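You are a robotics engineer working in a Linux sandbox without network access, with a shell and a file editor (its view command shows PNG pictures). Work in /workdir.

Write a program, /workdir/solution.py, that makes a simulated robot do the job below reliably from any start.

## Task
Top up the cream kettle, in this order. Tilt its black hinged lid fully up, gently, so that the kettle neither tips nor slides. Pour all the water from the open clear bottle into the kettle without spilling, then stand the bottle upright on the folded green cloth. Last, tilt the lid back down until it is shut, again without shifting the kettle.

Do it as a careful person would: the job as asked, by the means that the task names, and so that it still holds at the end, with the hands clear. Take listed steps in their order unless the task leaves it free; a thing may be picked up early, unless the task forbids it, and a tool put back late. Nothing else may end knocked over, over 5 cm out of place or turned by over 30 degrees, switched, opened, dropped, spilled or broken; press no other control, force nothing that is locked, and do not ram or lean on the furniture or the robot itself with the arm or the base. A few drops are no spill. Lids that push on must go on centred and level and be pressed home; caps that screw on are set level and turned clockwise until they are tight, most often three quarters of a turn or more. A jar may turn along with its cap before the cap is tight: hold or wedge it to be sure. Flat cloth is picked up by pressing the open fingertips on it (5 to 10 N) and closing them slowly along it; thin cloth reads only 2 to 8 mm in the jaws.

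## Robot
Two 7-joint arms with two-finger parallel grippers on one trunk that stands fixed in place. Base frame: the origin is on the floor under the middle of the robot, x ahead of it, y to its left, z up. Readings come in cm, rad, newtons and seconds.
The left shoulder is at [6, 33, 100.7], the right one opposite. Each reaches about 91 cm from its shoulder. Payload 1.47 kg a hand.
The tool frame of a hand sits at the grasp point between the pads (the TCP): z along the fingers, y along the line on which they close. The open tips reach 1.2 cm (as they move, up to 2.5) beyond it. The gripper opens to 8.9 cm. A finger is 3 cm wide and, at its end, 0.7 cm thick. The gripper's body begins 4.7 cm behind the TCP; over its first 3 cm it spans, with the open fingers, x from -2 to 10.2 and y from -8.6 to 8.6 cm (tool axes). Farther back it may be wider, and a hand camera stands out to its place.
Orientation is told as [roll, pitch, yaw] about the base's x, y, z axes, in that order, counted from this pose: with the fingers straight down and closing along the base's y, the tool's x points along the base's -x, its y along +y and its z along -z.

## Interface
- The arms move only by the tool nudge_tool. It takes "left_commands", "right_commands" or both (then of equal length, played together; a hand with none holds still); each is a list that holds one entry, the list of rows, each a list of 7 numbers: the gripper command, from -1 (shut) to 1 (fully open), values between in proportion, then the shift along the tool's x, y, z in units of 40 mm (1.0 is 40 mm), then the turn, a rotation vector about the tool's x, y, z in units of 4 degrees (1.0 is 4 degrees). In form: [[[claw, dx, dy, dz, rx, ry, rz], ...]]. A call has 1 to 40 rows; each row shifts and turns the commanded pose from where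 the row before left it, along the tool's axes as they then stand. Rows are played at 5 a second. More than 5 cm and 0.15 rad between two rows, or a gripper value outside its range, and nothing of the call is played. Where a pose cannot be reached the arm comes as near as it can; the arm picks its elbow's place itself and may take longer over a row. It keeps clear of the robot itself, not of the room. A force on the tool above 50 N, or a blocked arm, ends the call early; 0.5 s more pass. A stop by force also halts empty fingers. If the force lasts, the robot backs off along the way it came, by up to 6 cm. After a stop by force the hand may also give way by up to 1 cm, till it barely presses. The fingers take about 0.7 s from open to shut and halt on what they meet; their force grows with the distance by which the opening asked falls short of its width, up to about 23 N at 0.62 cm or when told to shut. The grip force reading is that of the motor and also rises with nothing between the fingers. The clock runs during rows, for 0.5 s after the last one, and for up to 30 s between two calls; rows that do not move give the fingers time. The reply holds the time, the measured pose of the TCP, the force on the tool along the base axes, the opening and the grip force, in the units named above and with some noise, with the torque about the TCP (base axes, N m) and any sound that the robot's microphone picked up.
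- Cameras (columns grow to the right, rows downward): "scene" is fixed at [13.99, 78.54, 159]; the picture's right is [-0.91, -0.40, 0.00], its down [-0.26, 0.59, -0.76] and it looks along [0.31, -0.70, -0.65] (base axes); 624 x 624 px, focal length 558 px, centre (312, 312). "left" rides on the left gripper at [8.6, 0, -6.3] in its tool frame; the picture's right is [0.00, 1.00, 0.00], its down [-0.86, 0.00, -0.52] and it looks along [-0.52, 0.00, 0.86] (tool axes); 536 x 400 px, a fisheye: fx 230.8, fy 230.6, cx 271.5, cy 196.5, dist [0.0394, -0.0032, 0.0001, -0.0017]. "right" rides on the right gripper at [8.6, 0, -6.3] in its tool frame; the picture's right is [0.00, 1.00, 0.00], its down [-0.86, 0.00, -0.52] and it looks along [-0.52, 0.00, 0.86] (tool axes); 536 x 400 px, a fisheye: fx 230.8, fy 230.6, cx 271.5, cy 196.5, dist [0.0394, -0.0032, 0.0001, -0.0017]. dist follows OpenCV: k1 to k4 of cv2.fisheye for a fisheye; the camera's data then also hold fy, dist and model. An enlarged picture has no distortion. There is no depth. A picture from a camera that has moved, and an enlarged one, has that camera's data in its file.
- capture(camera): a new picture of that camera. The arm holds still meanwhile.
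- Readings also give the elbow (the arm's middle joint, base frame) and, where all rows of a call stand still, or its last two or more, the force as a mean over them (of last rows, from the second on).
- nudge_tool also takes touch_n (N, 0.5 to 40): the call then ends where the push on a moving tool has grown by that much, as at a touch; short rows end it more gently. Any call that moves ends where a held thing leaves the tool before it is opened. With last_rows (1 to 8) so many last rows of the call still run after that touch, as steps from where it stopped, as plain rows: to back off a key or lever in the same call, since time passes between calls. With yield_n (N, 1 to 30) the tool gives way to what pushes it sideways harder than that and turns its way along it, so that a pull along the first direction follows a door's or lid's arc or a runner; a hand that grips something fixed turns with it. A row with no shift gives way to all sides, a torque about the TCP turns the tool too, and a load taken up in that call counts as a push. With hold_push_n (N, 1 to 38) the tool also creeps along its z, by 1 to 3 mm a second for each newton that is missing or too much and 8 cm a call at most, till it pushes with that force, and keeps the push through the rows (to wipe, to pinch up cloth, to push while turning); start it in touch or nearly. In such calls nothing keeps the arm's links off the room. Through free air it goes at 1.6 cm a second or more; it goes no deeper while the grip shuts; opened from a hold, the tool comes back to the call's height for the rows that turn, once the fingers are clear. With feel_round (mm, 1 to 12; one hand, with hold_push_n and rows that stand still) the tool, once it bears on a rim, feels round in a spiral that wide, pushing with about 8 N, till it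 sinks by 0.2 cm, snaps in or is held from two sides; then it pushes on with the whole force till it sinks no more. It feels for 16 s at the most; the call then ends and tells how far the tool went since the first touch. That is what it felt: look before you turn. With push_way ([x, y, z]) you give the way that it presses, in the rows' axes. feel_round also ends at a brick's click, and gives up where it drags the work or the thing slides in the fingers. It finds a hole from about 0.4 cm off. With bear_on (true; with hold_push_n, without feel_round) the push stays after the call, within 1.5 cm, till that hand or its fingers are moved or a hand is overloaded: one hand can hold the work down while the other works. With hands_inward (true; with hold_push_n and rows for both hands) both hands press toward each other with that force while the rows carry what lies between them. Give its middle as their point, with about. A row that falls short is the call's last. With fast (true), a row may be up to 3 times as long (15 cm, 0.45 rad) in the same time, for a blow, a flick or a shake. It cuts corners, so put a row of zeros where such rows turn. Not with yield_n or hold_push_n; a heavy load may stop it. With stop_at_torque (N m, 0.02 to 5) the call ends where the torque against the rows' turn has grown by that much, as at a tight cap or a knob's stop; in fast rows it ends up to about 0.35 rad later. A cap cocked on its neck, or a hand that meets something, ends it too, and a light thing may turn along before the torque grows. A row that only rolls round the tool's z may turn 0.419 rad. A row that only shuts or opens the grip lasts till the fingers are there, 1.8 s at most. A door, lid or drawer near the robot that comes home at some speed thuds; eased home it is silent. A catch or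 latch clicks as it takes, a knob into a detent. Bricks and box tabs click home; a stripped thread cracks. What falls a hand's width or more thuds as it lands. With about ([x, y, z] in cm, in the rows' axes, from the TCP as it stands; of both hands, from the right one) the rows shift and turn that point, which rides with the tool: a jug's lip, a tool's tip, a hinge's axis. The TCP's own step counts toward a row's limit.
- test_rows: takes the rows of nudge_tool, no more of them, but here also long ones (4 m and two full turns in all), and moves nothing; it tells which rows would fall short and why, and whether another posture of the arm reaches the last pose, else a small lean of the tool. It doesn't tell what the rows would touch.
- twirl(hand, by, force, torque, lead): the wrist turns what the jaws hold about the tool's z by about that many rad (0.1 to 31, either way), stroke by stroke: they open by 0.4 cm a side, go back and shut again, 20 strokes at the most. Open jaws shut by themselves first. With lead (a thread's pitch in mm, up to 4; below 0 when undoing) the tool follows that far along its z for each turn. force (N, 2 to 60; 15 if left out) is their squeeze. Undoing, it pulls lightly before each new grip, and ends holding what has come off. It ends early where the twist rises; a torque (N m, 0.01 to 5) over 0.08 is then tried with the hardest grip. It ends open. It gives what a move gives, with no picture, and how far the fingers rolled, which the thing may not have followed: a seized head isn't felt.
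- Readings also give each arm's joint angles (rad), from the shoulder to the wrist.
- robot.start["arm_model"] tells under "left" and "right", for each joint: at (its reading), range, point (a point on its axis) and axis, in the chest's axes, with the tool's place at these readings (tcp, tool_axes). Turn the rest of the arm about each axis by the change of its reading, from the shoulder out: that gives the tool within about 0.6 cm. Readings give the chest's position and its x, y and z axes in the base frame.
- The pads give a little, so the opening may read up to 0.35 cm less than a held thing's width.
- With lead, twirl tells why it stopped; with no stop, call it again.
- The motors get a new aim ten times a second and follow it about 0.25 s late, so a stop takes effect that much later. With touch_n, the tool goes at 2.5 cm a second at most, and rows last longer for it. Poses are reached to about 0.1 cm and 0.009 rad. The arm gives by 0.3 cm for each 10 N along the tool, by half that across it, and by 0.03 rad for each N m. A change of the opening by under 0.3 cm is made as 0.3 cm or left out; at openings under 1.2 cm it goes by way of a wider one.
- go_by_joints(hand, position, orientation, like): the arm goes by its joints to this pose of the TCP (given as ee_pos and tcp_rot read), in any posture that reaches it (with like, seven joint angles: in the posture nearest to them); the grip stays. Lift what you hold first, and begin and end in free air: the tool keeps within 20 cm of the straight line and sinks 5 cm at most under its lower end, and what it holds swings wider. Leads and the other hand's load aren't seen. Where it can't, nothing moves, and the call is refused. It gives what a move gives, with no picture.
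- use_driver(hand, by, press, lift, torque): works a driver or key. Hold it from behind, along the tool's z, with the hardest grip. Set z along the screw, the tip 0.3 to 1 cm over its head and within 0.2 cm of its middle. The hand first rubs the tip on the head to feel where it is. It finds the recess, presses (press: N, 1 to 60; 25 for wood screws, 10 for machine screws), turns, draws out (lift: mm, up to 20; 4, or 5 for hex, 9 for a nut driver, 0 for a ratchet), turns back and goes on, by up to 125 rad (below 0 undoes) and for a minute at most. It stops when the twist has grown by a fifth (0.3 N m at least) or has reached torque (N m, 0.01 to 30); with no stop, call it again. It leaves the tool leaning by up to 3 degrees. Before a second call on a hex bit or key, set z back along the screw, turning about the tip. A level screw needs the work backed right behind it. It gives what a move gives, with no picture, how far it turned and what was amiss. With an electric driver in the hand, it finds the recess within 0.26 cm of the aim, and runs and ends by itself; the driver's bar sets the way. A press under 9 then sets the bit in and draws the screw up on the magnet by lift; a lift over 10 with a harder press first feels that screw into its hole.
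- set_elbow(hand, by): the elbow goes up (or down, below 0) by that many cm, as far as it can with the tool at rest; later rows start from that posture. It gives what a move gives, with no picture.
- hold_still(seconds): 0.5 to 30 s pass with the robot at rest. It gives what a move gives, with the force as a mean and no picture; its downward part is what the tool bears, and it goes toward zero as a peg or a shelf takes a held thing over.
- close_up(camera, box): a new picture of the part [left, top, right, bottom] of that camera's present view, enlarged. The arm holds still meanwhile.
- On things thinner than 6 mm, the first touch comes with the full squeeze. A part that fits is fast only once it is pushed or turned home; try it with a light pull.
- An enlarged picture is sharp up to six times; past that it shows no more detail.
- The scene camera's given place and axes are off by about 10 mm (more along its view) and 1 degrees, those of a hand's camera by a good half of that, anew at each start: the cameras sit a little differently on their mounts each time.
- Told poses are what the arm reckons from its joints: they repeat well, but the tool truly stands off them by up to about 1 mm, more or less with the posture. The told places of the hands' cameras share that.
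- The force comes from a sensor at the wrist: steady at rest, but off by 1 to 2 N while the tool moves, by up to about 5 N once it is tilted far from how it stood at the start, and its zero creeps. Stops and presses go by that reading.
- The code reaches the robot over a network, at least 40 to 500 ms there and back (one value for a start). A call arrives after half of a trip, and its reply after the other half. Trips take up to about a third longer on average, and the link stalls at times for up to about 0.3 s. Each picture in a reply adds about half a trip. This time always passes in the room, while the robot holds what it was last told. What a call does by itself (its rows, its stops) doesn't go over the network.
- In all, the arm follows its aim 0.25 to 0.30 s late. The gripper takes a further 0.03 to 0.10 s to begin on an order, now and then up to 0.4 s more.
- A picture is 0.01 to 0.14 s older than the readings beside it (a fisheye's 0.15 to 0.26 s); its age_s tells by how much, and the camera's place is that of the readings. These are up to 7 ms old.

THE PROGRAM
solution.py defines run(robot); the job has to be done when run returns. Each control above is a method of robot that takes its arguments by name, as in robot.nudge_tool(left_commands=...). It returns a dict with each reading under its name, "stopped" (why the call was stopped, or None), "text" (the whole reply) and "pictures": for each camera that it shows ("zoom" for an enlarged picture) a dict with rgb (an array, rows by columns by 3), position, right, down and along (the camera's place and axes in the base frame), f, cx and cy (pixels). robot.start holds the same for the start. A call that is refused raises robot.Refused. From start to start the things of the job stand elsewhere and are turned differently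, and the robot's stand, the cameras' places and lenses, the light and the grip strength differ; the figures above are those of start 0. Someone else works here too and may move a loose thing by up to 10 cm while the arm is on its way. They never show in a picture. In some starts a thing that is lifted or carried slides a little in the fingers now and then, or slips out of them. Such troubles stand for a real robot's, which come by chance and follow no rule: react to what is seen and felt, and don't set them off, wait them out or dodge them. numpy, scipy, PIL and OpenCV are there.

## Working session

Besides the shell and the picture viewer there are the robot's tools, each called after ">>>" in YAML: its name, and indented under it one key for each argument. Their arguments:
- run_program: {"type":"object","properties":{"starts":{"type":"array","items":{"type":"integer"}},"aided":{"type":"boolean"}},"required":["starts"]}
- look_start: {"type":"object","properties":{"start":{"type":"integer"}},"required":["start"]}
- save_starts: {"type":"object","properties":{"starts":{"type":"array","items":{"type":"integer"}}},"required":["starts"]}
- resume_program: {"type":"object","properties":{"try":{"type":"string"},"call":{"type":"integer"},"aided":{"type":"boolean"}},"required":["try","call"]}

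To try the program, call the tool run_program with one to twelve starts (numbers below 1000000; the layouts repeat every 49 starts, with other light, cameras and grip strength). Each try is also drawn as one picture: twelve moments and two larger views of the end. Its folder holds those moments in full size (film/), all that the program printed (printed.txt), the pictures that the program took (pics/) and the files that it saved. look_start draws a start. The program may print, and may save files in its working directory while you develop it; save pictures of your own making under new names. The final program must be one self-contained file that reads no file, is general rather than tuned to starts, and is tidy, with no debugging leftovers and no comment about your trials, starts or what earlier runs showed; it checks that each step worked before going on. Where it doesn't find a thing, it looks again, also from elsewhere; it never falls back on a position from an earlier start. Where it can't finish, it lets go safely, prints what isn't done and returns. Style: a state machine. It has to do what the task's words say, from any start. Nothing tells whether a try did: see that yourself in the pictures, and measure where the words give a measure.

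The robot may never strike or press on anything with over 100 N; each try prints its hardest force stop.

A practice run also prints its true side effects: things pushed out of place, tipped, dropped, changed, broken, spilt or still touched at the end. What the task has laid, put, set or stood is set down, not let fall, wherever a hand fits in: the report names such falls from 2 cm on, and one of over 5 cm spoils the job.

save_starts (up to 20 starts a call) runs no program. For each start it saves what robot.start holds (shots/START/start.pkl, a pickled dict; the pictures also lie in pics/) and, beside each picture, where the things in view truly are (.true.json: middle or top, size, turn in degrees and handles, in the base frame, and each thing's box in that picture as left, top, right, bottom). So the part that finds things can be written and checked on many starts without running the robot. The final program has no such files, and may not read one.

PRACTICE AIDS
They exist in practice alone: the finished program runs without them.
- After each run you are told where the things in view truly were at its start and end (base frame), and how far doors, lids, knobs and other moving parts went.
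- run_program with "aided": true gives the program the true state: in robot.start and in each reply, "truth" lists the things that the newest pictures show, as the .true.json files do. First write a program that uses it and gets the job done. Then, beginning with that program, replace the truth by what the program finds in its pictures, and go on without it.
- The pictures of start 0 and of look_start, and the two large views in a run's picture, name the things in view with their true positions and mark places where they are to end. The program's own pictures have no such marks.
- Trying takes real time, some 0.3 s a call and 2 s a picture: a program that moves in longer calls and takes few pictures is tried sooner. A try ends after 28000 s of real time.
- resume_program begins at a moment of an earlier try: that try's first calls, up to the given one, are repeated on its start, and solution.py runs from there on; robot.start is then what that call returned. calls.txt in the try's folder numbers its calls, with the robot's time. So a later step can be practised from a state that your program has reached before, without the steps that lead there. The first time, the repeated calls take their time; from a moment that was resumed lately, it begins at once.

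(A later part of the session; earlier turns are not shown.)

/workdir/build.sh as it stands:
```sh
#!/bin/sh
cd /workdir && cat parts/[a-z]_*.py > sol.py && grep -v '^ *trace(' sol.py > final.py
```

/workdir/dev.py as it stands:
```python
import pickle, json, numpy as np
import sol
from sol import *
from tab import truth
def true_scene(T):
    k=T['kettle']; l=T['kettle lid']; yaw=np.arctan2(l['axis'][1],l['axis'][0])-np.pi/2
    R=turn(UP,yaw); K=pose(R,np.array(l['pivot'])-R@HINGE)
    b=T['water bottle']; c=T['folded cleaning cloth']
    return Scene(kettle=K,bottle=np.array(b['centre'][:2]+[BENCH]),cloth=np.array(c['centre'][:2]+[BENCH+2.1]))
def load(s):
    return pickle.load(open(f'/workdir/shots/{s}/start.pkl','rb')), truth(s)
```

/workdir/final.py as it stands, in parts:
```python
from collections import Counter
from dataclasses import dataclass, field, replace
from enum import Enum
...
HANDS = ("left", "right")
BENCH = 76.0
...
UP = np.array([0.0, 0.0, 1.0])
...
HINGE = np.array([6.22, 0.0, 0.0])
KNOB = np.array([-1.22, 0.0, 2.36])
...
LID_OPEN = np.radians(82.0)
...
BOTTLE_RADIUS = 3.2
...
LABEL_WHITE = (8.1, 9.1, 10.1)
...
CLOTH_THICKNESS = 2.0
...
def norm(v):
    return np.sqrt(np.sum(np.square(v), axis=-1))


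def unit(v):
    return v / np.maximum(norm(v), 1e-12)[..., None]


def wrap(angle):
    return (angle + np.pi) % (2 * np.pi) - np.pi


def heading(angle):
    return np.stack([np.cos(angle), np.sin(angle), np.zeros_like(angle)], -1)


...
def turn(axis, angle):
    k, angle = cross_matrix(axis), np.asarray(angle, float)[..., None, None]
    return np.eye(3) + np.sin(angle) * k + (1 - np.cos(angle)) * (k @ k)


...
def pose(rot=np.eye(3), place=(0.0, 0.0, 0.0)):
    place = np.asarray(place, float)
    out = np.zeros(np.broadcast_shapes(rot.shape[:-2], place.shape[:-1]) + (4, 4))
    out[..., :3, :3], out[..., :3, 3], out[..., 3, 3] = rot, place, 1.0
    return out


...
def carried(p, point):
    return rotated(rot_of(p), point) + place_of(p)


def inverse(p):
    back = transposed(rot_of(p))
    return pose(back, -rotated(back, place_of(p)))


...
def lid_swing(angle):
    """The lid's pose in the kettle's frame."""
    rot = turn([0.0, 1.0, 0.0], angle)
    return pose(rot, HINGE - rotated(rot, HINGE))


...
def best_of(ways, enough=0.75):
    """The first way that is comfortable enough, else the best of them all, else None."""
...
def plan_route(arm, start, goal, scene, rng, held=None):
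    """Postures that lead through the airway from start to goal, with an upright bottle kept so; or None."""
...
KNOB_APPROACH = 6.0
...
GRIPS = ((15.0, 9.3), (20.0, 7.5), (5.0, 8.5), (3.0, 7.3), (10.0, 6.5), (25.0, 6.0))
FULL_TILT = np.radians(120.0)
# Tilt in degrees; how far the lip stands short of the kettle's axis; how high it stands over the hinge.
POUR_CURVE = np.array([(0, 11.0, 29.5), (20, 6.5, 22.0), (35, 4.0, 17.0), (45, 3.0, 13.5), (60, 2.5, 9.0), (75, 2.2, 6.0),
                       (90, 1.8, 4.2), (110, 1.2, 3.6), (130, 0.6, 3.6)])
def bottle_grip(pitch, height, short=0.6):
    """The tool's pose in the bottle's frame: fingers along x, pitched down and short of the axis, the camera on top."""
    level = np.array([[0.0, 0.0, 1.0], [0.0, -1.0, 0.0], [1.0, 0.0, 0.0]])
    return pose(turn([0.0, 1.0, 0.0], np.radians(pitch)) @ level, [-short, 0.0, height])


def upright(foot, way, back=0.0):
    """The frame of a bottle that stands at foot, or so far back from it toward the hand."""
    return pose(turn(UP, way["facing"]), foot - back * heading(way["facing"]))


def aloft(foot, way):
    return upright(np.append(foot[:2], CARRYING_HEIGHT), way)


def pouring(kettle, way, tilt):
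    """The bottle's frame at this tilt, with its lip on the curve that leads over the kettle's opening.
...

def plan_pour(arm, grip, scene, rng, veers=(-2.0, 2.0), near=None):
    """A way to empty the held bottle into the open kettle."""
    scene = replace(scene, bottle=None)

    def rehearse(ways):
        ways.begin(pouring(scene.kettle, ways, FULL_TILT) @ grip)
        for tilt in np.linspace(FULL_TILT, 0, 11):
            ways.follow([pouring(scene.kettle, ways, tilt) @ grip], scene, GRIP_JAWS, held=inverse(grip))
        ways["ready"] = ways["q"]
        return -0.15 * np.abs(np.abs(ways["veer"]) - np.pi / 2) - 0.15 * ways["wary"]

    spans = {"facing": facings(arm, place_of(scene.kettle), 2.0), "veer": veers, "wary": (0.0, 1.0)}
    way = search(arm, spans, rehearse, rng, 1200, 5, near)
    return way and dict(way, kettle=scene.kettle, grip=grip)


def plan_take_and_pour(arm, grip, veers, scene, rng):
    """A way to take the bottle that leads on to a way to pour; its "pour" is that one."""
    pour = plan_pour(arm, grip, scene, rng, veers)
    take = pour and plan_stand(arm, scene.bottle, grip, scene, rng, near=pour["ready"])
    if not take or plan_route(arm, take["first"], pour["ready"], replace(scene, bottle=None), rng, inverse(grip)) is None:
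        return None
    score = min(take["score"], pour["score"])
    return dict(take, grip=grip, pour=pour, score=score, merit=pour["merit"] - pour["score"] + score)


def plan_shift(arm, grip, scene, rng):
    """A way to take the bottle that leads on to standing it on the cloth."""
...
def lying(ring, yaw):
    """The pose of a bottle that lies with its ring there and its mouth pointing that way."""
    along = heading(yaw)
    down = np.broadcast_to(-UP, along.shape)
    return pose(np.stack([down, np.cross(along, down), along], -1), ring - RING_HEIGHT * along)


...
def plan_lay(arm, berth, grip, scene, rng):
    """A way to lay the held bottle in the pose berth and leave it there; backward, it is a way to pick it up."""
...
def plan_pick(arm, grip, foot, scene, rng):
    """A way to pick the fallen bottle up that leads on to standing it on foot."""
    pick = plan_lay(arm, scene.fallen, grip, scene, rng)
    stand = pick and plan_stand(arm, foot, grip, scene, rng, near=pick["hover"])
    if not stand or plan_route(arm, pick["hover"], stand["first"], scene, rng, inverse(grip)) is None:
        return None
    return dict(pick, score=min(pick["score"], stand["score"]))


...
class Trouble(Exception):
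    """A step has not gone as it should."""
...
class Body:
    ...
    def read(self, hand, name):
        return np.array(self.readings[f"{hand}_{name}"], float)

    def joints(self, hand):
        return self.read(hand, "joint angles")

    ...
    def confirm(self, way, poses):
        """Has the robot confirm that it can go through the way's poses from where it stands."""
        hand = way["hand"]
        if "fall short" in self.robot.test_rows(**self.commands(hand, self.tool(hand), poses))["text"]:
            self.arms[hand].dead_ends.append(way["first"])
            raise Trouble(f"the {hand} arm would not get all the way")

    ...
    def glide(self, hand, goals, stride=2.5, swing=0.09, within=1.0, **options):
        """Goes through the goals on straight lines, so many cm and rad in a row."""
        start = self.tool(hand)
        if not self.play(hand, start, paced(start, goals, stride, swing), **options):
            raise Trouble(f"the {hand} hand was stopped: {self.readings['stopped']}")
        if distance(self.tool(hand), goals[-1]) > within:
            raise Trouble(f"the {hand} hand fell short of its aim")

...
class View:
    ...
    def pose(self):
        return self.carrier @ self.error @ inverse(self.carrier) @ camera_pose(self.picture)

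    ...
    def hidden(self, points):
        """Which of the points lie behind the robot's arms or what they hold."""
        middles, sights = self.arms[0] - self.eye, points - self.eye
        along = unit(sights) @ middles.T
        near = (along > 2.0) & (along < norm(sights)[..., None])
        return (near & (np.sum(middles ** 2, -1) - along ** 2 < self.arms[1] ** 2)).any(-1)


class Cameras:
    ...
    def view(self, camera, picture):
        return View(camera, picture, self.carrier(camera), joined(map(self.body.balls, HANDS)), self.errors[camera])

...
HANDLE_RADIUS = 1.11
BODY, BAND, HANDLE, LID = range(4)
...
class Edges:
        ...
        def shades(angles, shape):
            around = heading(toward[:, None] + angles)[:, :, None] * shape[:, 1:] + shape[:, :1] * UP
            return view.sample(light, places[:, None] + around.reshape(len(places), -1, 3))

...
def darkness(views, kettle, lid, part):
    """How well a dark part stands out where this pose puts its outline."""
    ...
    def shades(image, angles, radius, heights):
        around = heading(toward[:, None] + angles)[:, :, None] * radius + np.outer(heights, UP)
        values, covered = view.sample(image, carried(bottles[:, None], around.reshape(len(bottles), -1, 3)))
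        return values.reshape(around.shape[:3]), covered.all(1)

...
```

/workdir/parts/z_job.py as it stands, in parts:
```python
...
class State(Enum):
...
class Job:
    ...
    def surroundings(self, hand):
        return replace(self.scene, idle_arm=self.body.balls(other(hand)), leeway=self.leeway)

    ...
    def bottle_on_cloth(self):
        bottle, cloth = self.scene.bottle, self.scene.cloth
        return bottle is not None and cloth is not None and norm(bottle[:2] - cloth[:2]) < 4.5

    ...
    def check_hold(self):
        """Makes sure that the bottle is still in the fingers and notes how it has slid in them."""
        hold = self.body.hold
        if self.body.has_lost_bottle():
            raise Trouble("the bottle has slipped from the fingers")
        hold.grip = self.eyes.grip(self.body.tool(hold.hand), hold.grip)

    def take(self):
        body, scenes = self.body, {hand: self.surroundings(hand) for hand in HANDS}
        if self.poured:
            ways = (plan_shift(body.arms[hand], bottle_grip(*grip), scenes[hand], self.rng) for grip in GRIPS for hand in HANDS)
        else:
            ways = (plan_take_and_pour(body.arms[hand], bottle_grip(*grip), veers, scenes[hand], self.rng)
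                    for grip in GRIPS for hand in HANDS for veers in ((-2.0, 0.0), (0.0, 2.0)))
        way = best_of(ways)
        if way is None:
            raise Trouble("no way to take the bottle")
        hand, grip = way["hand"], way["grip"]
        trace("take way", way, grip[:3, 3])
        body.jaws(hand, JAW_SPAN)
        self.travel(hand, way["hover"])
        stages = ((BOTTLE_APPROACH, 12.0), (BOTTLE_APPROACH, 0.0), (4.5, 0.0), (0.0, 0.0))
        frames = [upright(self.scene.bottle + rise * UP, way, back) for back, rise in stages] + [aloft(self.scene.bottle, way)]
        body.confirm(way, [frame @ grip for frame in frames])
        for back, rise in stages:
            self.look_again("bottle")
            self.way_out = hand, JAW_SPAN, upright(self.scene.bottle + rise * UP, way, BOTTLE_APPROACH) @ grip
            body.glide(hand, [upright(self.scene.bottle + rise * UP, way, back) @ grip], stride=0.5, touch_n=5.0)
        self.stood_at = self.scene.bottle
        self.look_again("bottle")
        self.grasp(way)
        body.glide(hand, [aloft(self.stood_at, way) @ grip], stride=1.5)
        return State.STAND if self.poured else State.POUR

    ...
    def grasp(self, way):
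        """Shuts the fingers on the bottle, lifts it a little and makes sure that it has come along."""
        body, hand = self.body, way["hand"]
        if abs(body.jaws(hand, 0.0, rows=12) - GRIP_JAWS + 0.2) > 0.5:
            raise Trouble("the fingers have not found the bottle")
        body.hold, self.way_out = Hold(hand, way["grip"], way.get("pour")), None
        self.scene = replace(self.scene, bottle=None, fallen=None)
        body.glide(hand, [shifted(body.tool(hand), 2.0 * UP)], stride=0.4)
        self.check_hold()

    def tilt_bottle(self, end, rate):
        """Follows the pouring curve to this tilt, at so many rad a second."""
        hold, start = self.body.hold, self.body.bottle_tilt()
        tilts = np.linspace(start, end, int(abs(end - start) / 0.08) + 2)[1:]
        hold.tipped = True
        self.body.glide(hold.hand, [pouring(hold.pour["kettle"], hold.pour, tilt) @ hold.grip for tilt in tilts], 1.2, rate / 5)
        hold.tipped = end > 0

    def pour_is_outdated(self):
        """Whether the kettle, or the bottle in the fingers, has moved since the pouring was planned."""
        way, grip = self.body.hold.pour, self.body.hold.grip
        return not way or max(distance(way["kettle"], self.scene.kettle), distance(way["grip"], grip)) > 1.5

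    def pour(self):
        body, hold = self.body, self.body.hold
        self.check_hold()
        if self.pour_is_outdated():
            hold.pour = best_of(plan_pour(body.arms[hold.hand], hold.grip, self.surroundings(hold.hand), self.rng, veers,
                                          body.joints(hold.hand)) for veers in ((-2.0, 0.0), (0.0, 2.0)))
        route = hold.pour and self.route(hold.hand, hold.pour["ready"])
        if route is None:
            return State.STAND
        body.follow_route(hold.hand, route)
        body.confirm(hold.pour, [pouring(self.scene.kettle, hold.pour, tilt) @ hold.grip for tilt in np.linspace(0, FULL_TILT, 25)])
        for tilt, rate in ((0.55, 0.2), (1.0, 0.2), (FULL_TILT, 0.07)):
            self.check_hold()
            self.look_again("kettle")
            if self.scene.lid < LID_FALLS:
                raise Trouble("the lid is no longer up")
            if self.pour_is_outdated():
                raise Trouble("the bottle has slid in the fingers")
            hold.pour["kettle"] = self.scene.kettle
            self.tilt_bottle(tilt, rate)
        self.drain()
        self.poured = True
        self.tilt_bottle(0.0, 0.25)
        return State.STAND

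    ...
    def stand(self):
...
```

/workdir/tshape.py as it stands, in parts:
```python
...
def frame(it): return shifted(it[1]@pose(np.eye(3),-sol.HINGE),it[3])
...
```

View /workdir/runs/036_start101/film.png

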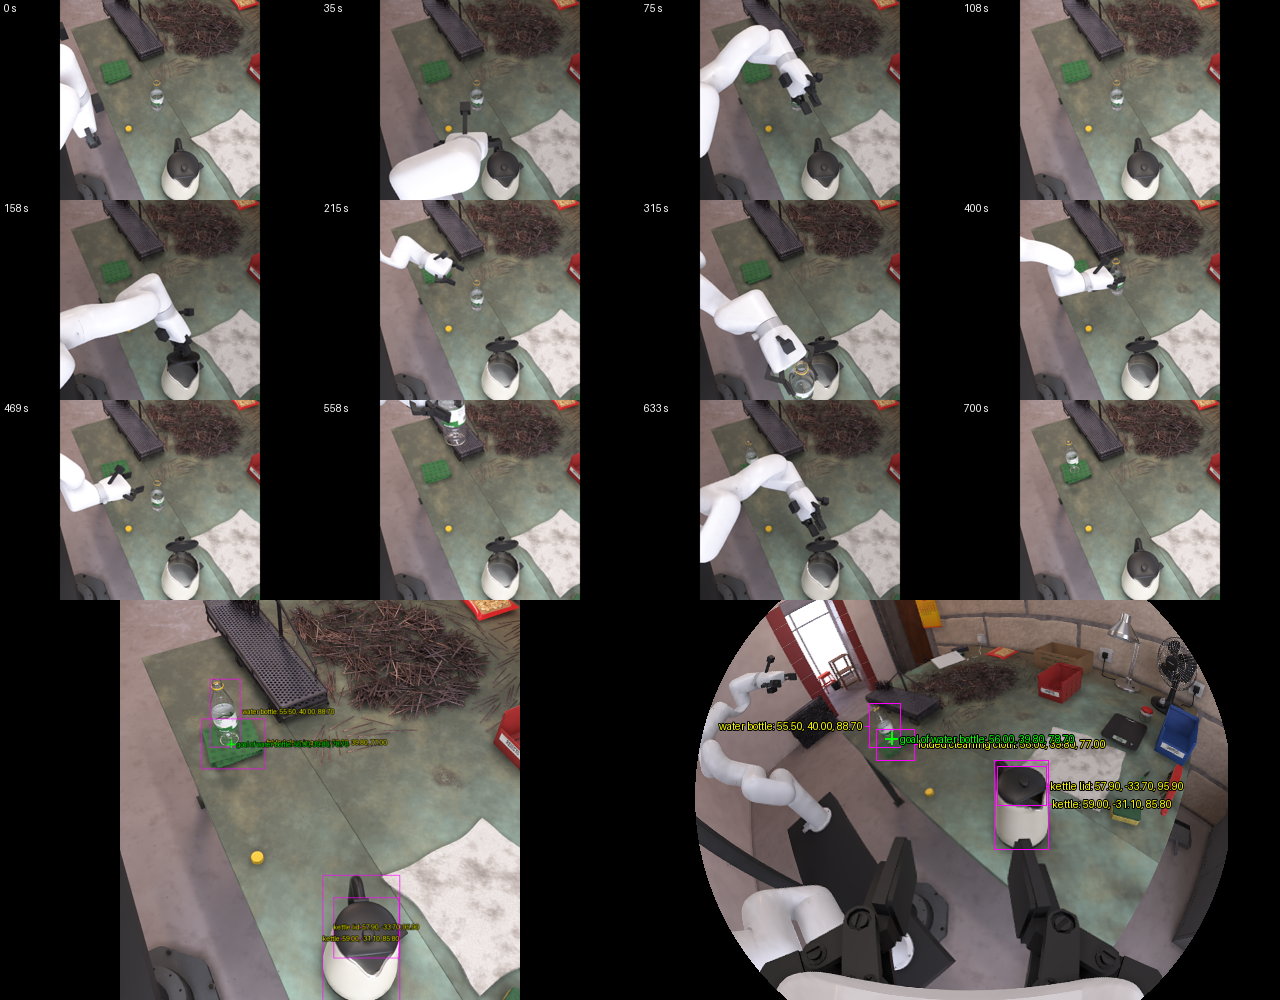

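```bash
cd /workdir; awk 'length>120 {print FILENAME":"FNR": "$0}' parts/*.py; which black autopep8 pyflakes flake8 ruff 2>/dev/null
```

```text
parts/a_geometry.py:99:     v = np.stack([rot[..., 2, 1] - rot[..., 1, 2], rot[..., 0, 2] - rot[..., 2, 0], rot[..., 1, 0] - rot[..., 0, 1]], -1)
parts/b_plans.py:62:     return dict({name: value[0] for name, value in ways.values.items()}, hand=arm.hand) if ways["score"][0] >= 0 else None
parts/b_plans.py:76:     """The pose above this one at which the hand is up in the airway, drawn toward the shoulder by a share of its rise."""
parts/b_plans.py:182: POUR_CURVE = np.array([(0, 11.0, 29.5), (20, 6.5, 22.0), (35, 4.0, 17.0), (45, 3.0, 13.5), (60, 2.5, 9.0), (75, 2.2, 6.0),
parts/b_plans.py:252:     if not take or plan_route(arm, take["first"], pour["ready"], replace(scene, bottle=None), rng, inverse(grip)) is None:
parts/b_plans.py:262:     if not take or plan_route(arm, take["first"], stand["first"], replace(scene, bottle=None), rng, inverse(grip)) is None:
parts/b_plans.py:284:     """The frame of a lying bottle, turned about its axis by the way's lean; or so far back from there toward the hand."""
parts/d_views.py:59:         return p[..., :2] * (bent / radius)[..., None] * [lens["f"], lens.get("fy", lens["f"])] + [lens["cx"], lens["cy"]]
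parts/d_views.py:118:         return pose(np.column_stack([right, np.cross(along, right), along]) @ turn(UP, roll), eye) @ inverse(self.mounts[hand])
parts/f_kettle.py:7: # In the kettle's frame. The body: height and radius. The lid: height, radius and chord. The handle's middle line: x and z.
parts/f_kettle.py:8: BODY_SHAPE = np.array([(-18.32, 7.85), (-17.0, 7.83), (-15.0, 7.64), (-12.0, 7.31), (-8.0, 6.86), (-4.0, 6.38), (-0.6, 5.95)])
parts/f_kettle.py:9: LID_SHAPE = np.array([(-0.72, 5.3, -3.75), (-0.06, 5.92, -4.15), (0.08, 5.92, -4.15), (0.37, 5.3, -3.9), (0.73, 3.0, -3.0),
parts/f_kettle.py:11: HANDLE_LINE = np.array([(7.3, -2.1), (8.6, -2.0), (9.96, -2.0), (11.17, -2.58), (12.02, -3.68), (12.24, -5.2), (12.39, -8.0),
parts/f_kettle.py:22:     before, points, after = (np.column_stack([np.interp(at + by, marks, axis) for axis in line.T]) for by in (-0.2, 0, 0.2))
parts/f_kettle.py:59:     in_handle = (norm(path[:, ::2, None] - core[::2]) < HANDLE_RADIUS + np.where(parts == HANDLE, -0.2, 0.5)[:, None, None]).any(-1)
parts/f_kettle.py:66:     """The edges that a picture shows near the kettle's outline: across each point of it, their offsets and strengths."""
parts/f_kettle.py:82:         change = np.select([(parts == BODY)[:, None], (parts == BAND)[:, None]], [norm(outer - inner) / 1.7, -rise], rise)
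parts/f_kettle.py:106:         doubts = np.concatenate([[2, 2, 0.08, 0.007, 0.007, 0.2, 1e-4 if shut else 0.2], np.repeat([e.doubt for e in edges], 3)])
parts/f_kettle.py:136:         signs = [np.tanh((wall - black)[..., 0] / 0.4), np.tanh((cream - top)[..., 0] / 0.4), np.tanh((cream - foot)[..., 0] / 0.3),
parts/f_kettle.py:138:         scores += np.prod([np.maximum(sign.mean(1), 0) for sign in signs], 0) * covered.all(1) * ~view.hidden(places - 5 * UP)
parts/f_kettle.py:159:     scores = np.array([[darkness(views, kettle, 0.0, HANDLE), darkness(views, kettle, LID_OPEN, LID)] for kettle in turned])
parts/g_things.py:79:     sides, beside = (shades(whiteness, [-np.pi / 2, np.pi / 2], BOTTLE_RADIUS + by, LABEL_WHITE)[0] for by in (-0.6, 0.6))
parts/g_things.py:98:     return bottle if count and likeness > 0.3 and -0.7 < ring[2] - BOTTLE_RADIUS - BENCH < CLOTH_THICKNESS + 1.5 else None
parts/g_things.py:102:     """The middle of the cloth's top, and the share of the cloth that was seen; in doubt, it lies where it is expected."""
parts/g_things.py:113:         scores.append(cv2.filter2D(green, -1, ((beyond < 0) - 0.6 * ((beyond > 0) & (beyond < 2.5))).astype(np.float32)))
parts/z_job.py:46:         steps = {State.SURVEY: self.survey, State.LOOK: self.look, State.RAISE_LID: self.raise_lid, State.TAKE: self.take,
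parts/z_job.py:74:                 "standing the empty bottle on the cloth": self.poured and self.bottle_on_cloth(), "shutting the lid": False}
parts/z_job.py:213:         stages = [(self.scene.lid, KNOB_APPROACH), *product(np.linspace(self.scene.lid, goal, 10), [0.0]), (goal, KNOB_APPROACH)]
parts/z_job.py:227:         """Carries the knob round the hinge in short steps, giving way to what it feels, until the lid meets its stop."""
parts/z_job.py:236:             forward = sense * unit(np.cross(kettle[:3, 1], carried(kettle @ lid_swing(angle), KNOB) - carried(kettle, HINGE)))
parts/z_job.py:266:             ways = (plan_shift(body.arms[hand], bottle_grip(*grip), scenes[hand], self.rng) for grip in GRIPS for hand in HANDS)
parts/z_job.py:278:         frames = [upright(self.scene.bottle + rise * UP, way, back) for back, rise in stages] + [aloft(self.scene.bottle, way)]
parts/z_job.py:328:         self.body.glide(hold.hand, [pouring(hold.pour["kettle"], hold.pour, tilt) @ hold.grip for tilt in tilts], 1.2, rate / 5)
parts/z_job.py:340:             hold.pour = best_of(plan_pour(body.arms[hold.hand], hold.grip, self.surroundings(hold.hand), self.rng, veers,
parts/z_job.py:346:         body.confirm(hold.pour, [pouring(self.scene.kettle, hold.pour, tilt) @ hold.grip for tilt in np.linspace(0, FULL_TILT, 25)])
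parts/z_job.py:403:         way = best_of(plan_lay(body.arms[hand], lying(middle + 9.0 * heading(yaw), yaw), grip, self.surroundings(hand), self.rng)
```

```bash
cd /workdir; python3 - <<'E'
def edit(p,*pairs):
    s=open(p).read()
    for a,b in pairs:
        assert s.count(a)==1,(p,a,s.count(a))
        s=s.replace(a,b)
    open(p,'w').write(s)

edit('parts/a_geometry.py',
('from collections import Counter\n','''"""Tops up the cream kettle: lid up, the bottle's water in, the bottle onto the green cloth, lid down.

The things are found by fitting their shapes to the pictures of all three cameras. Every move is rehearsed on a model
of the arm before it is made. The class Job, at the end, is the state machine; between its steps it looks at the bench
and goes on with whatever it sees is left to do.
"""

from collections import Counter
'''),
('''    v = np.stack([rot[..., 2, 1] - rot[..., 1, 2], rot[..., 0, 2] - rot[..., 2, 0], rot[..., 1, 0] - rot[..., 0, 1]], -1)
''','''    v = np.stack([rot[..., i, j] - rot[..., j, i] for i, j in ((2, 1), (0, 2), (1, 0))], -1)
'''))

edit('parts/b_plans.py',
('''    return dict({name: value[0] for name, value in ways.values.items()}, hand=arm.hand) if ways["score"][0] >= 0 else None
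''','''    best = {name: value[0] for name, value in ways.values.items()}
    return dict(best, hand=arm.hand) if best["score"] >= 0 else None
'''),
('"""The pose above this one at which the hand is up in the airway, drawn toward the shoulder by a share of its rise."""',
 '"""The pose above this one that has the hand up in the airway, drawn to the shoulder by a share of its rise."""'),
('''POUR_CURVE = np.array([(0, 11.0, 29.5), (20, 6.5, 22.0), (35, 4.0, 17.0), (45, 3.0, 13.5), (60, 2.5, 9.0), (75, 2.2, 6.0),
                       (90, 1.8, 4.2), (110, 1.2, 3.6), (130, 0.6, 3.6)])''','''POUR_CURVE = np.array([(0, 11.0, 29.5), (20, 6.5, 22.0), (35, 4.0, 17.0), (45, 3.0, 13.5), (60, 2.5, 9.0),
                       (75, 2.2, 6.0), (90, 1.8, 4.2), (110, 1.2, 3.6), (130, 0.6, 3.6)])'''),
('''FULL_TILT = np.radians(120.0)
''','''HIGHEST_GRIP = 11.0
FULL_TILT = np.radians(120.0)
'''),
('''def plan_take_and_pour(''','''def can_carry(arm, start, goal, grip, scene, rng):
    return plan_route(arm, start, goal, replace(scene, bottle=None), rng, inverse(grip)) is not None


def plan_take_and_pour('''),
('''plan_route(arm, take["first"], pour["ready"], replace(scene, bottle=None), rng, inverse(grip)) is None''','''not can_carry(arm, take["first"], pour["ready"], grip, scene, rng)'''),
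('''plan_route(arm, take["first"], stand["first"], replace(scene, bottle=None), rng, inverse(grip)) is None''','''not can_carry(arm, take["first"], stand["first"], grip, scene, rng)'''),
('''plan_route(arm, pick["hover"], stand["first"], scene, rng, inverse(grip)) is None''','''not can_carry(arm, pick["hover"], stand["first"], grip, scene, rng)'''),
('"""The frame of a lying bottle, turned about its axis by the way\'s lean; or so far back from there toward the hand."""',
 '"""The frame of a lying bottle, turned about its axis by the way\'s lean; or so far back toward the hand."""'))

edit('parts/d_views.py',
('''        return p[..., :2] * (bent / radius)[..., None] * [lens["f"], lens.get("fy", lens["f"])] + [lens["cx"], lens["cy"]]
''','''        focal = [lens["f"], lens.get("fy", lens["f"])]
        return p[..., :2] * (bent / radius)[..., None] * focal + [lens["cx"], lens["cy"]]
'''),
('''        return pose(np.column_stack([right, np.cross(along, right), along]) @ turn(UP, roll), eye) @ inverse(self.mounts[hand])
''','''        axes = np.column_stack([right, np.cross(along, right), along])
        return pose(axes @ turn(UP, roll), eye) @ inverse(self.mounts[hand])
'''))

edit('parts/f_kettle.py',
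('''# In the kettle's frame. The body: height and radius. The lid: height, radius and chord. The handle's middle line: x and z.
BODY_SHAPE = np.array([(-18.32, 7.85), (-17.0, 7.83), (-15.0, 7.64), (-12.0, 7.31), (-8.0, 6.86), (-4.0, 6.38), (-0.6, 5.95)])
LID_SHAPE = np.array([(-0.72, 5.3, -3.75), (-0.06, 5.92, -4.15), (0.08, 5.92, -4.15), (0.37, 5.3, -3.9), (0.73, 3.0, -3.0),
                      (0.86, 0.5, -0.5)])
HANDLE_LINE = np.array([(7.3, -2.1), (8.6, -2.0), (9.96, -2.0), (11.17, -2.58), (12.02, -3.68), (12.24, -5.2), (12.39, -8.0),
                        (12.55, -11.0), (12.61, -13.4), (12.03, -14.6), (10.96, -15.43), (9.76, -15.8), (8.7, -16.1)])
''','''# In the kettle's frame. The body: height and radius. The lid: height, radius and chord. The handle's core: x and z.
BODY_SHAPE = np.array([(-18.32, 7.85), (-17.0, 7.83), (-15.0, 7.64), (-12.0, 7.31), (-8.0, 6.86), (-4.0, 6.38),
                       (-0.6, 5.95)])
LID_SHAPE = np.array([(-0.72, 5.3, -3.75), (-0.06, 5.92, -4.15), (0.08, 5.92, -4.15), (0.37, 5.3, -3.9),
                      (0.73, 3.0, -3.0), (0.86, 0.5, -0.5)])
HANDLE_LINE = np.array([(7.3, -2.1), (8.6, -2.0), (9.96, -2.0), (11.17, -2.58), (12.02, -3.68), (12.24, -5.2),
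                        (12.39, -8.0), (12.55, -11.0), (12.61, -13.4), (12.03, -14.6), (10.96, -15.43), (9.76, -15.8),
                        (8.7, -16.1)])
'''),
('''    before, points, after = (np.column_stack([np.interp(at + by, marks, axis) for axis in line.T]) for by in (-0.2, 0, 0.2))
''','''    before, points, after = (np.column_stack([np.interp(at + by, marks, axis) for axis in line.T])
                             for by in (-0.2, 0, 0.2))
'''),
('''    in_handle = (norm(path[:, ::2, None] - core[::2]) < HANDLE_RADIUS + np.where(parts == HANDLE, -0.2, 0.5)[:, None, None]).any(-1)
''','''    handle_radius = HANDLE_RADIUS + np.where(parts == HANDLE, -0.2, 0.5)[:, None, None]
    in_handle = (norm(path[:, ::2, None] - core[::2]) < handle_radius).any(-1)
'''),
('"""The edges that a picture shows near the kettle\'s outline: across each point of it, their offsets and strengths."""',
 '"""The edges that a picture shows across each point of the kettle\'s outline: their offsets and strengths."""'),
('''        change = np.select([(parts == BODY)[:, None], (parts == BAND)[:, None]], [norm(outer - inner) / 1.7, -rise], rise)
''','''        change = np.select([parts[:, None] == BODY, parts[:, None] == BAND], [norm(outer - inner) / 1.7, -rise], rise)
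'''),
('''        doubts = np.concatenate([[2, 2, 0.08, 0.007, 0.007, 0.2, 1e-4 if shut else 0.2], np.repeat([e.doubt for e in edges], 3)])
''','''        doubts = np.concatenate([[2, 2, 0.08, 0.007, 0.007, 0.2, 1e-4 if shut else 0.2],
                                 np.repeat([e.doubt for e in edges], 3)])
'''),
('''        signs = [np.tanh((wall - black)[..., 0] / 0.4), np.tanh((cream - top)[..., 0] / 0.4), np.tanh((cream - foot)[..., 0] / 0.3),
                 np.exp(-(norm(wall - cream) / 0.3) ** 2), np.tanh(norm(beside - cream) / 0.25)]
        scores += np.prod([np.maximum(sign.mean(1), 0) for sign in signs], 0) * covered.all(1) * ~view.hidden(places - 5 * UP)
''','''        signs = [np.tanh((wall - black)[..., 0] / 0.4), np.tanh((cream - top)[..., 0] / 0.4),
                 np.tanh((cream - foot)[..., 0] / 0.3), np.exp(-(norm(wall - cream) / 0.3) ** 2),
                 np.tanh(norm(beside - cream) / 0.25)]
        in_view = covered.all(1) & ~view.hidden(places - 5 * UP)
        scores += np.prod([np.maximum(sign.mean(1), 0) for sign in signs], 0) * in_view
'''),
('''    scores = np.array([[darkness(views, kettle, 0.0, HANDLE), darkness(views, kettle, LID_OPEN, LID)] for kettle in turned])
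''','''    scores = np.array([[darkness(views, kettle, 0.0, HANDLE), darkness(views, kettle, LID_OPEN, LID)]
                       for kettle in turned])
'''))

edit('parts/g_things.py',
('''    sides, beside = (shades(whiteness, [-np.pi / 2, np.pi / 2], BOTTLE_RADIUS + by, LABEL_WHITE)[0] for by in (-0.6, 0.6))
''','''    sides, beside = (shades(whiteness, [-np.pi / 2, np.pi / 2], BOTTLE_RADIUS + by, LABEL_WHITE)[0]
                     for by in (-0.6, 0.6))
'''),
('''    return bottle if count and likeness > 0.3 and -0.7 < ring[2] - BOTTLE_RADIUS - BENCH < CLOTH_THICKNESS + 1.5 else None
''','''    lies_low = -0.7 < ring[2] - BOTTLE_RADIUS - BENCH < CLOTH_THICKNESS + 1.5
    return bottle if count and likeness > 0.3 and lies_low else None
'''),
('"""The middle of the cloth\'s top, and the share of the cloth that was seen; in doubt, it lies where it is expected."""',
 '"""The middle of the cloth\'s top and the share of it that was seen; in doubt, it lies where it is expected."""'),
('''        scores.append(cv2.filter2D(green, -1, ((beyond < 0) - 0.6 * ((beyond > 0) & (beyond < 2.5))).astype(np.float32)))
''','''        square = (beyond < 0) - 0.6 * ((beyond > 0) & (beyond < 2.5))
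        scores.append(cv2.filter2D(green, -1, square.astype(np.float32)))
'''))

edit('parts/z_job.py',
('''        steps = {State.SURVEY: self.survey, State.LOOK: self.look, State.RAISE_LID: self.raise_lid, State.TAKE: self.take,
                 State.PICK_UP: self.pick_up, State.LAY: self.lay, State.POUR: self.pour, State.STAND: self.stand,
                 State.LOWER_LID: self.lower_lid, State.RECOVER: self.recover}
''','''        steps = {State.SURVEY: self.survey, State.LOOK: self.look, State.RAISE_LID: self.raise_lid,
                 State.TAKE: self.take, State.PICK_UP: self.pick_up, State.LAY: self.lay, State.POUR: self.pour,
                 State.STAND: self.stand, State.LOWER_LID: self.lower_lid, State.RECOVER: self.recover}
'''),
('''                "standing the empty bottle on the cloth": self.poured and self.bottle_on_cloth(), "shutting the lid": False}
''','''                "standing the empty bottle on the cloth": self.poured and self.bottle_on_cloth(),
                "shutting the lid": False}
'''),
('''        stages = [(self.scene.lid, KNOB_APPROACH), *product(np.linspace(self.scene.lid, goal, 10), [0.0]), (goal, KNOB_APPROACH)]
''','''        swing = [(angle, 0.0) for angle in np.linspace(self.scene.lid, goal, 10)]
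        stages = [(self.scene.lid, KNOB_APPROACH), *swing, (goal, KNOB_APPROACH)]
'''),
('"""Carries the knob round the hinge in short steps, giving way to what it feels, until the lid meets its stop."""',
 '"""Carries the knob round the hinge in short steps, giving way to what it feels, until the lid stops."""'),
('''            forward = sense * unit(np.cross(kettle[:3, 1], carried(kettle @ lid_swing(angle), KNOB) - carried(kettle, HINGE)))
''','''            spoke = carried(kettle @ lid_swing(angle), KNOB) - carried(kettle, HINGE)
            forward = sense * unit(np.cross(kettle[:3, 1], spoke))
'''),
('''            ways = (plan_shift(body.arms[hand], bottle_grip(*grip), scenes[hand], self.rng) for grip in GRIPS for hand in HANDS)
''','''            ways = (plan_shift(body.arms[hand], bottle_grip(*grip), scenes[hand], self.rng)
                    for grip in GRIPS for hand in HANDS)
'''),
('''        frames = [upright(self.scene.bottle + rise * UP, way, back) for back, rise in stages] + [aloft(self.scene.bottle, way)]
        body.confirm(way, [frame @ grip for frame in frames])
''','''        frames = [upright(self.scene.bottle + rise * UP, way, back) for back, rise in stages]
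        body.confirm(way, [frame @ grip for frame in frames + [aloft(self.scene.bottle, way)]])
'''),
('''        self.body.glide(hold.hand, [pouring(hold.pour["kettle"], hold.pour, tilt) @ hold.grip for tilt in tilts], 1.2, rate / 5)
''','''        self.body.glide(hold.hand, self.pouring_poses(tilts), stride=1.2, swing=rate / 5)
'''),
('''    def tilt_bottle(self''','''    def pouring_poses(self, tilts):
        way, grip = self.body.hold.pour, self.body.hold.grip
        return [pouring(way["kettle"], way, tilt) @ grip for tilt in tilts]

    def tilt_bottle(self'''),
('''        self.check_hold()
        if self.pour_is_outdated():
            hold.pour = best_of(plan_pour(body.arms[hold.hand], hold.grip, self.surroundings(hold.hand), self.rng, veers,
                                          body.joints(hold.hand)) for veers in ((-2.0, 0.0), (0.0, 2.0)))
''','''        self.check_hold()
        if hold.grip[2, 3] > HIGHEST_GRIP:
            print("  the bottle has slid down to its shoulder and is taken anew")
            return State.STAND
        if self.pour_is_outdated():
            arm, scene, near = body.arms[hold.hand], self.surroundings(hold.hand), body.joints(hold.hand)
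            hold.pour = best_of(plan_pour(arm, hold.grip, scene, self.rng, veers, near) for veers in VEERS)
'''),
('''        body.confirm(hold.pour, [pouring(self.scene.kettle, hold.pour, tilt) @ hold.grip for tilt in np.linspace(0, FULL_TILT, 25)])
''','''        body.confirm(hold.pour, self.pouring_poses(np.linspace(0, FULL_TILT, 25)))
'''),
('for veers in ((-2.0, 0.0), (0.0, 2.0)))\n        way = best_of(ways)','for veers in VEERS)\n        way = best_of(ways)'),
('''        way = best_of(plan_lay(body.arms[hand], lying(middle + 9.0 * heading(yaw), yaw), grip, self.surroundings(hand), self.rng)
                      for yaw in (0.0, -0.8, 0.8, -1.6, 1.6))
''','''        berths = [lying(middle + 9.0 * heading(yaw), yaw) for yaw in (0.0, -0.8, 0.8, -1.6, 1.6)]
        way = best_of(plan_lay(body.arms[hand], berth, grip, self.surroundings(hand), self.rng) for berth in berths)
'''),
('''                raise Trouble("the bottle has slid in the fingers")''','''                raise Trouble("the bottle or the kettle has shifted too far for this way of pouring")'''))
edit('parts/b_plans.py',
('''FULL_TILT = np.radians(120.0)
''','''FULL_TILT = np.radians(120.0)
VEERS = ((-2.0, 0.0), (0.0, 2.0))
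'''),
('veers=(-2.0, 2.0), near=None','veers, near=None'))
E
./build.sh; awk 'length>120 {print FILENAME":"FNR": "$0}' final.py; python3 - <<'E'
import ast,sys
src=open('/workdir/final.py').read(); t=ast.parse(src)
names=[n.id for n in ast.walk(t) if isinstance(n,ast.Name) and isinstance(n.ctx,ast.Load)]+[n.attr for n in ast.walk(t) if isinstance(n,ast.Attribute)]
defs=[n.name for n in ast.walk(t) if isinstance(n,(ast.FunctionDef,ast.ClassDef))]+[x.id for n in t.body if isinstance(n,ast.Assign) for tg in n.targets for x in ast.walk(tg) if isinstance(x,ast.Name)]+[a.asname or a.name for n in t.body if isinstance(n,(ast.Import,ast.ImportFrom)) for a in n.names]
print('unused',[d for d in defs if d not in names])
import builtins
stored={n.id for n in ast.walk(t) if isinstance(n,ast.Name) and isinstance(n.ctx,ast.Store)}|{a.arg for n in ast.walk(t) if isinstance(n,ast.arguments) for a in n.args+n.kwonlyargs+[x for x in(n.vararg,n.kwarg) if x]}|set(defs)|set(dir(builtins))|{n.name for n in ast.walk(t) if isinstance(n,ast.ExceptHandler)}
print('undefined',{n.id for n in ast.walk(t) if isinstance(n,ast.Name)}-stored)
for f in ast.walk(t):
    if isinstance(f,ast.FunctionDef):
        st={n.id for n in ast.walk(f) if isinstance(n,ast.Name) and isinstance(n.ctx,ast.Store)}|{a.arg for a in f.args.args}; ld={n.id for n in ast.walk(f) if isinstance(n,ast.Name) and isinstance(n.ctx,ast.Load)}
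        if st-ld-{'_','self'}: print(f.name,'unused locals',st-ld)
E
grep -n "trace\|trial\|start [0-9]" final.py; OMP_NUM_THREADS=1 python3 t.py 0 3 43 40
```

```text
unused ['wrap', '__init__', '__init__', '__getitem__', '__setitem__', '__init__', '__init__', '__init__', '__init__', '__init__', '__init__']
undefined set()
107:    return unit(v) * np.arctan2(norm(v), np.trace(rot, axis1=-2, axis2=-1) - 1)[..., None]
 3 [ 58. -34.]   69 lid r 1.00 sp 118 ln 26 sl  0 | l 0.78 h9.3 tf  14 f -59 v  96 w0.6 set 1.0 True [ 1.1  0.8 -0.1  1.  -0.3 -0.   0.4] 5
40 [ 68. -36.]  -12 lid r 0.07 sp-168 ln 39 sl 56 | l 0.88 h9.3 tf   7 f -19 v -91 w0.4 set 1.0 True [ 0.3  1.3  1.6  0.9 -2.4  1.   1.2] 4
```

```bash
cd /workdir; python3 - <<'E'
p='parts/a_geometry.py'; s=open(p).read()
a='''def wrap(angle):
    return (angle + np.pi) % (2 * np.pi) - np.pi


'''
assert a in s; open(p,'w').write(s.replace(a,''))
open('dev.py','a').write('\n'+a)
E
./build.sh; cp final.py solution.py; cp final.py final_v2.py; python3 -c "import solution"; sed -n '/^class Job/,$p' solution.py | head -150
```

```text
class Job:
    """The state machine: each step does its part, checks it and names the next state."""

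    def __init__(self, robot):
        self.body = Body(robot)
        self.cameras = Cameras(self.body)
        self.eyes = Eyes(self.cameras)
        self.rng = np.random.default_rng(0)
        self.scene = Scene()
        self.surveyed = self.poured = False
        self.stood_at = self.way_out = None
        self.leeway = 0.0

    def run(self):
        steps = {State.SURVEY: self.survey, State.LOOK: self.look, State.RAISE_LID: self.raise_lid,
                 State.TAKE: self.take, State.PICK_UP: self.pick_up, State.LAY: self.lay, State.POUR: self.pour,
                 State.STAND: self.stand, State.LOWER_LID: self.lower_lid, State.RECOVER: self.recover}
        state, setbacks, visits = State.SURVEY, Counter(), Counter()
        while state is not State.DONE:
            visits[state] += 1
            most_setbacks, most_visits = PATIENCE.get(state, (5, 9))
            if setbacks[state] >= most_setbacks or visits[state] > most_visits:
                return self.give_up(state)
            print(f"{self.body.readings['time_s']:.0f} s: {state.value}")
            self.leeway = 0.08 * setbacks[state]
            try:
                state = steps[state]()
            except Trouble as trouble:
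                print(f"  {trouble}")
                setbacks[state] += 1
                state = State.RECOVER
        print("The kettle is topped up and shut, and the bottle stands on the cloth.")

    def give_up(self, state):
        """Lets go of everything as safely as it can and tells what is left undone."""
        self.leeway = 0.3
        for step in (self.get_clear, self.put_down) * 2 + (self.get_clear, self.park):
            try:
                step()
            except Trouble as trouble:
                print(f"  {trouble}")
        done = {"tilting the lid up": self.poured or self.scene.lid > LID_IS_UP, "pouring the water": self.poured,
                "standing the empty bottle on the cloth": self.poured and self.bottle_on_cloth(),
                "shutting the lid": False}
        print(f"Could not {state.value}. Not done: {', '.join(step for step in done if not done[step])}.")

    def put_down(self):
        if self.body.hold and self.stand() is State.LAY:
            self.lay()

    # Getting about

    def surroundings(self, hand):
        return replace(self.scene, idle_arm=self.body.balls(other(hand)), leeway=self.leeway)

    def route(self, hand, goal):
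        held = None if hand in self.body.free_hands() else inverse(self.body.hold.grip)
        return plan_route(self.body.arms[hand], self.body.joints(hand), goal, self.surroundings(hand), self.rng, held)

    def travel(self, hand, goal):
        """Brings the arm to a posture by way of the airway."""
        route = self.route(hand, goal)
        if route is None:
            raise Trouble(f"no clear route for the {hand} arm")
        self.body.follow_route(hand, route)

    def point_camera(self, hand, eye, target, roll):
        mirror = np.array([1.0, -self.body.arms[hand].side, 1.0])
        goal = self.cameras.aimed(hand, eye * mirror, target * mirror, roll * mirror[1])
        if distance(self.body.tool(hand), goal) > 1.5:
            way = plan_posture(self.body.arms[hand], goal, self.surroundings(hand), self.rng)
            if way is None:
                raise Trouble(f"the {hand} camera can't get to its place")
            self.travel(hand, way["first"])

    def park(self):
        """Parks the free hands, the one that is farther out first."""
        for hand in sorted(self.body.free_hands(), key=lambda hand: -place_of(self.body.tool(hand))[0]):
            self.point_camera(hand, *PARKED)

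    def look_round(self):
        """Finds the things anew, from where the hands park or else from the lookouts; tells whether it has."""
        for hand, lookout in [(None, None), *product(self.body.free_hands(), LOOKOUTS)]:
            self.park()
            try:
                if hand:
                    self.point_camera(hand, *lookout)
                self.scene = self.eyes.everything(self.scene)
            except Trouble as trouble:
                print(f"  {trouble}")
                continue
            self.park()
            return True
        return False

    def look_again(self, thing):
        """Takes a close look at a thing, which has to be about where it was."""
        before, self.scene = self.scene, getattr(self.eyes, thing)(self.scene)
        was, now = getattr(before, thing), getattr(self.scene, thing)
        if (distance(was, now) if now.ndim == 2 else norm(now - was)) > LEEWAY_OF_THINGS[thing]:
            raise Trouble("a thing is no longer where it was")

    def get_clear(self):
        """Lets go of a thing that stands by itself and rises into the airway; a held bottle is righted and raised."""
        body, hold = self.body, self.body.hold
        if hold and body.has_lost_bottle():
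            self.way_out, body.hold = (hold.hand, JAW_SPAN, body.tool(hold.hand)), None
        elif hold and hold.tipped:
            self.tilt_bottle(0.0, 0.25)
        elif hold:
            rise = max(0.1, CARRYING_HEIGHT - body.held_bottle()[2, 3])
            body.glide(hold.hand, [shifted(body.tool(hold.hand), rise * UP)], stride=1.5, within=np.inf)
        if self.way_out:
            hand, opening, off = self.way_out
            body.jaws(hand, opening, rows=8)
            body.glide(hand, [off], stride=0.7, within=np.inf)
            self.way_out = hand, opening, hovering(body.arms[hand], body.tool(hand))
            body.glide(hand, [self.way_out[2]], stride=1.5, within=np.inf)
            self.way_out = None

    def recover(self):
        self.get_clear()
        if self.body.hold:
            self.body.hold.pour = None
        return State.LOOK if self.surveyed else State.SURVEY

    # Looking

    def survey(self):
        views = [self.cameras.view(camera, self.cameras.lenses[camera]) for camera in CAMERAS]
        self.park()
        for hand in HANDS:
            for viewpoint in (*LOOKOUTS, PARKED):
                self.point_camera(hand, *viewpoint)
                views.append(self.cameras.wide(hand))
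        self.eyes.calibrate(views + [self.cameras.wide("scene")])
        self.surveyed = True
        return State.LOOK

    def bottle_on_cloth(self):
        bottle, cloth = self.scene.bottle, self.scene.cloth
        return bottle is not None and cloth is not None and norm(bottle[:2] - cloth[:2]) < 4.5

    def look(self):
        """Decides by what it sees; a held bottle that is in the way of the view is stood down first."""
        found = self.look_round()
        if self.body.hold:
            return State.POUR if found and not self.poured and self.scene.lid > LID_FALLS else State.STAND
        if not found:
            raise Trouble("not everything was found")
```

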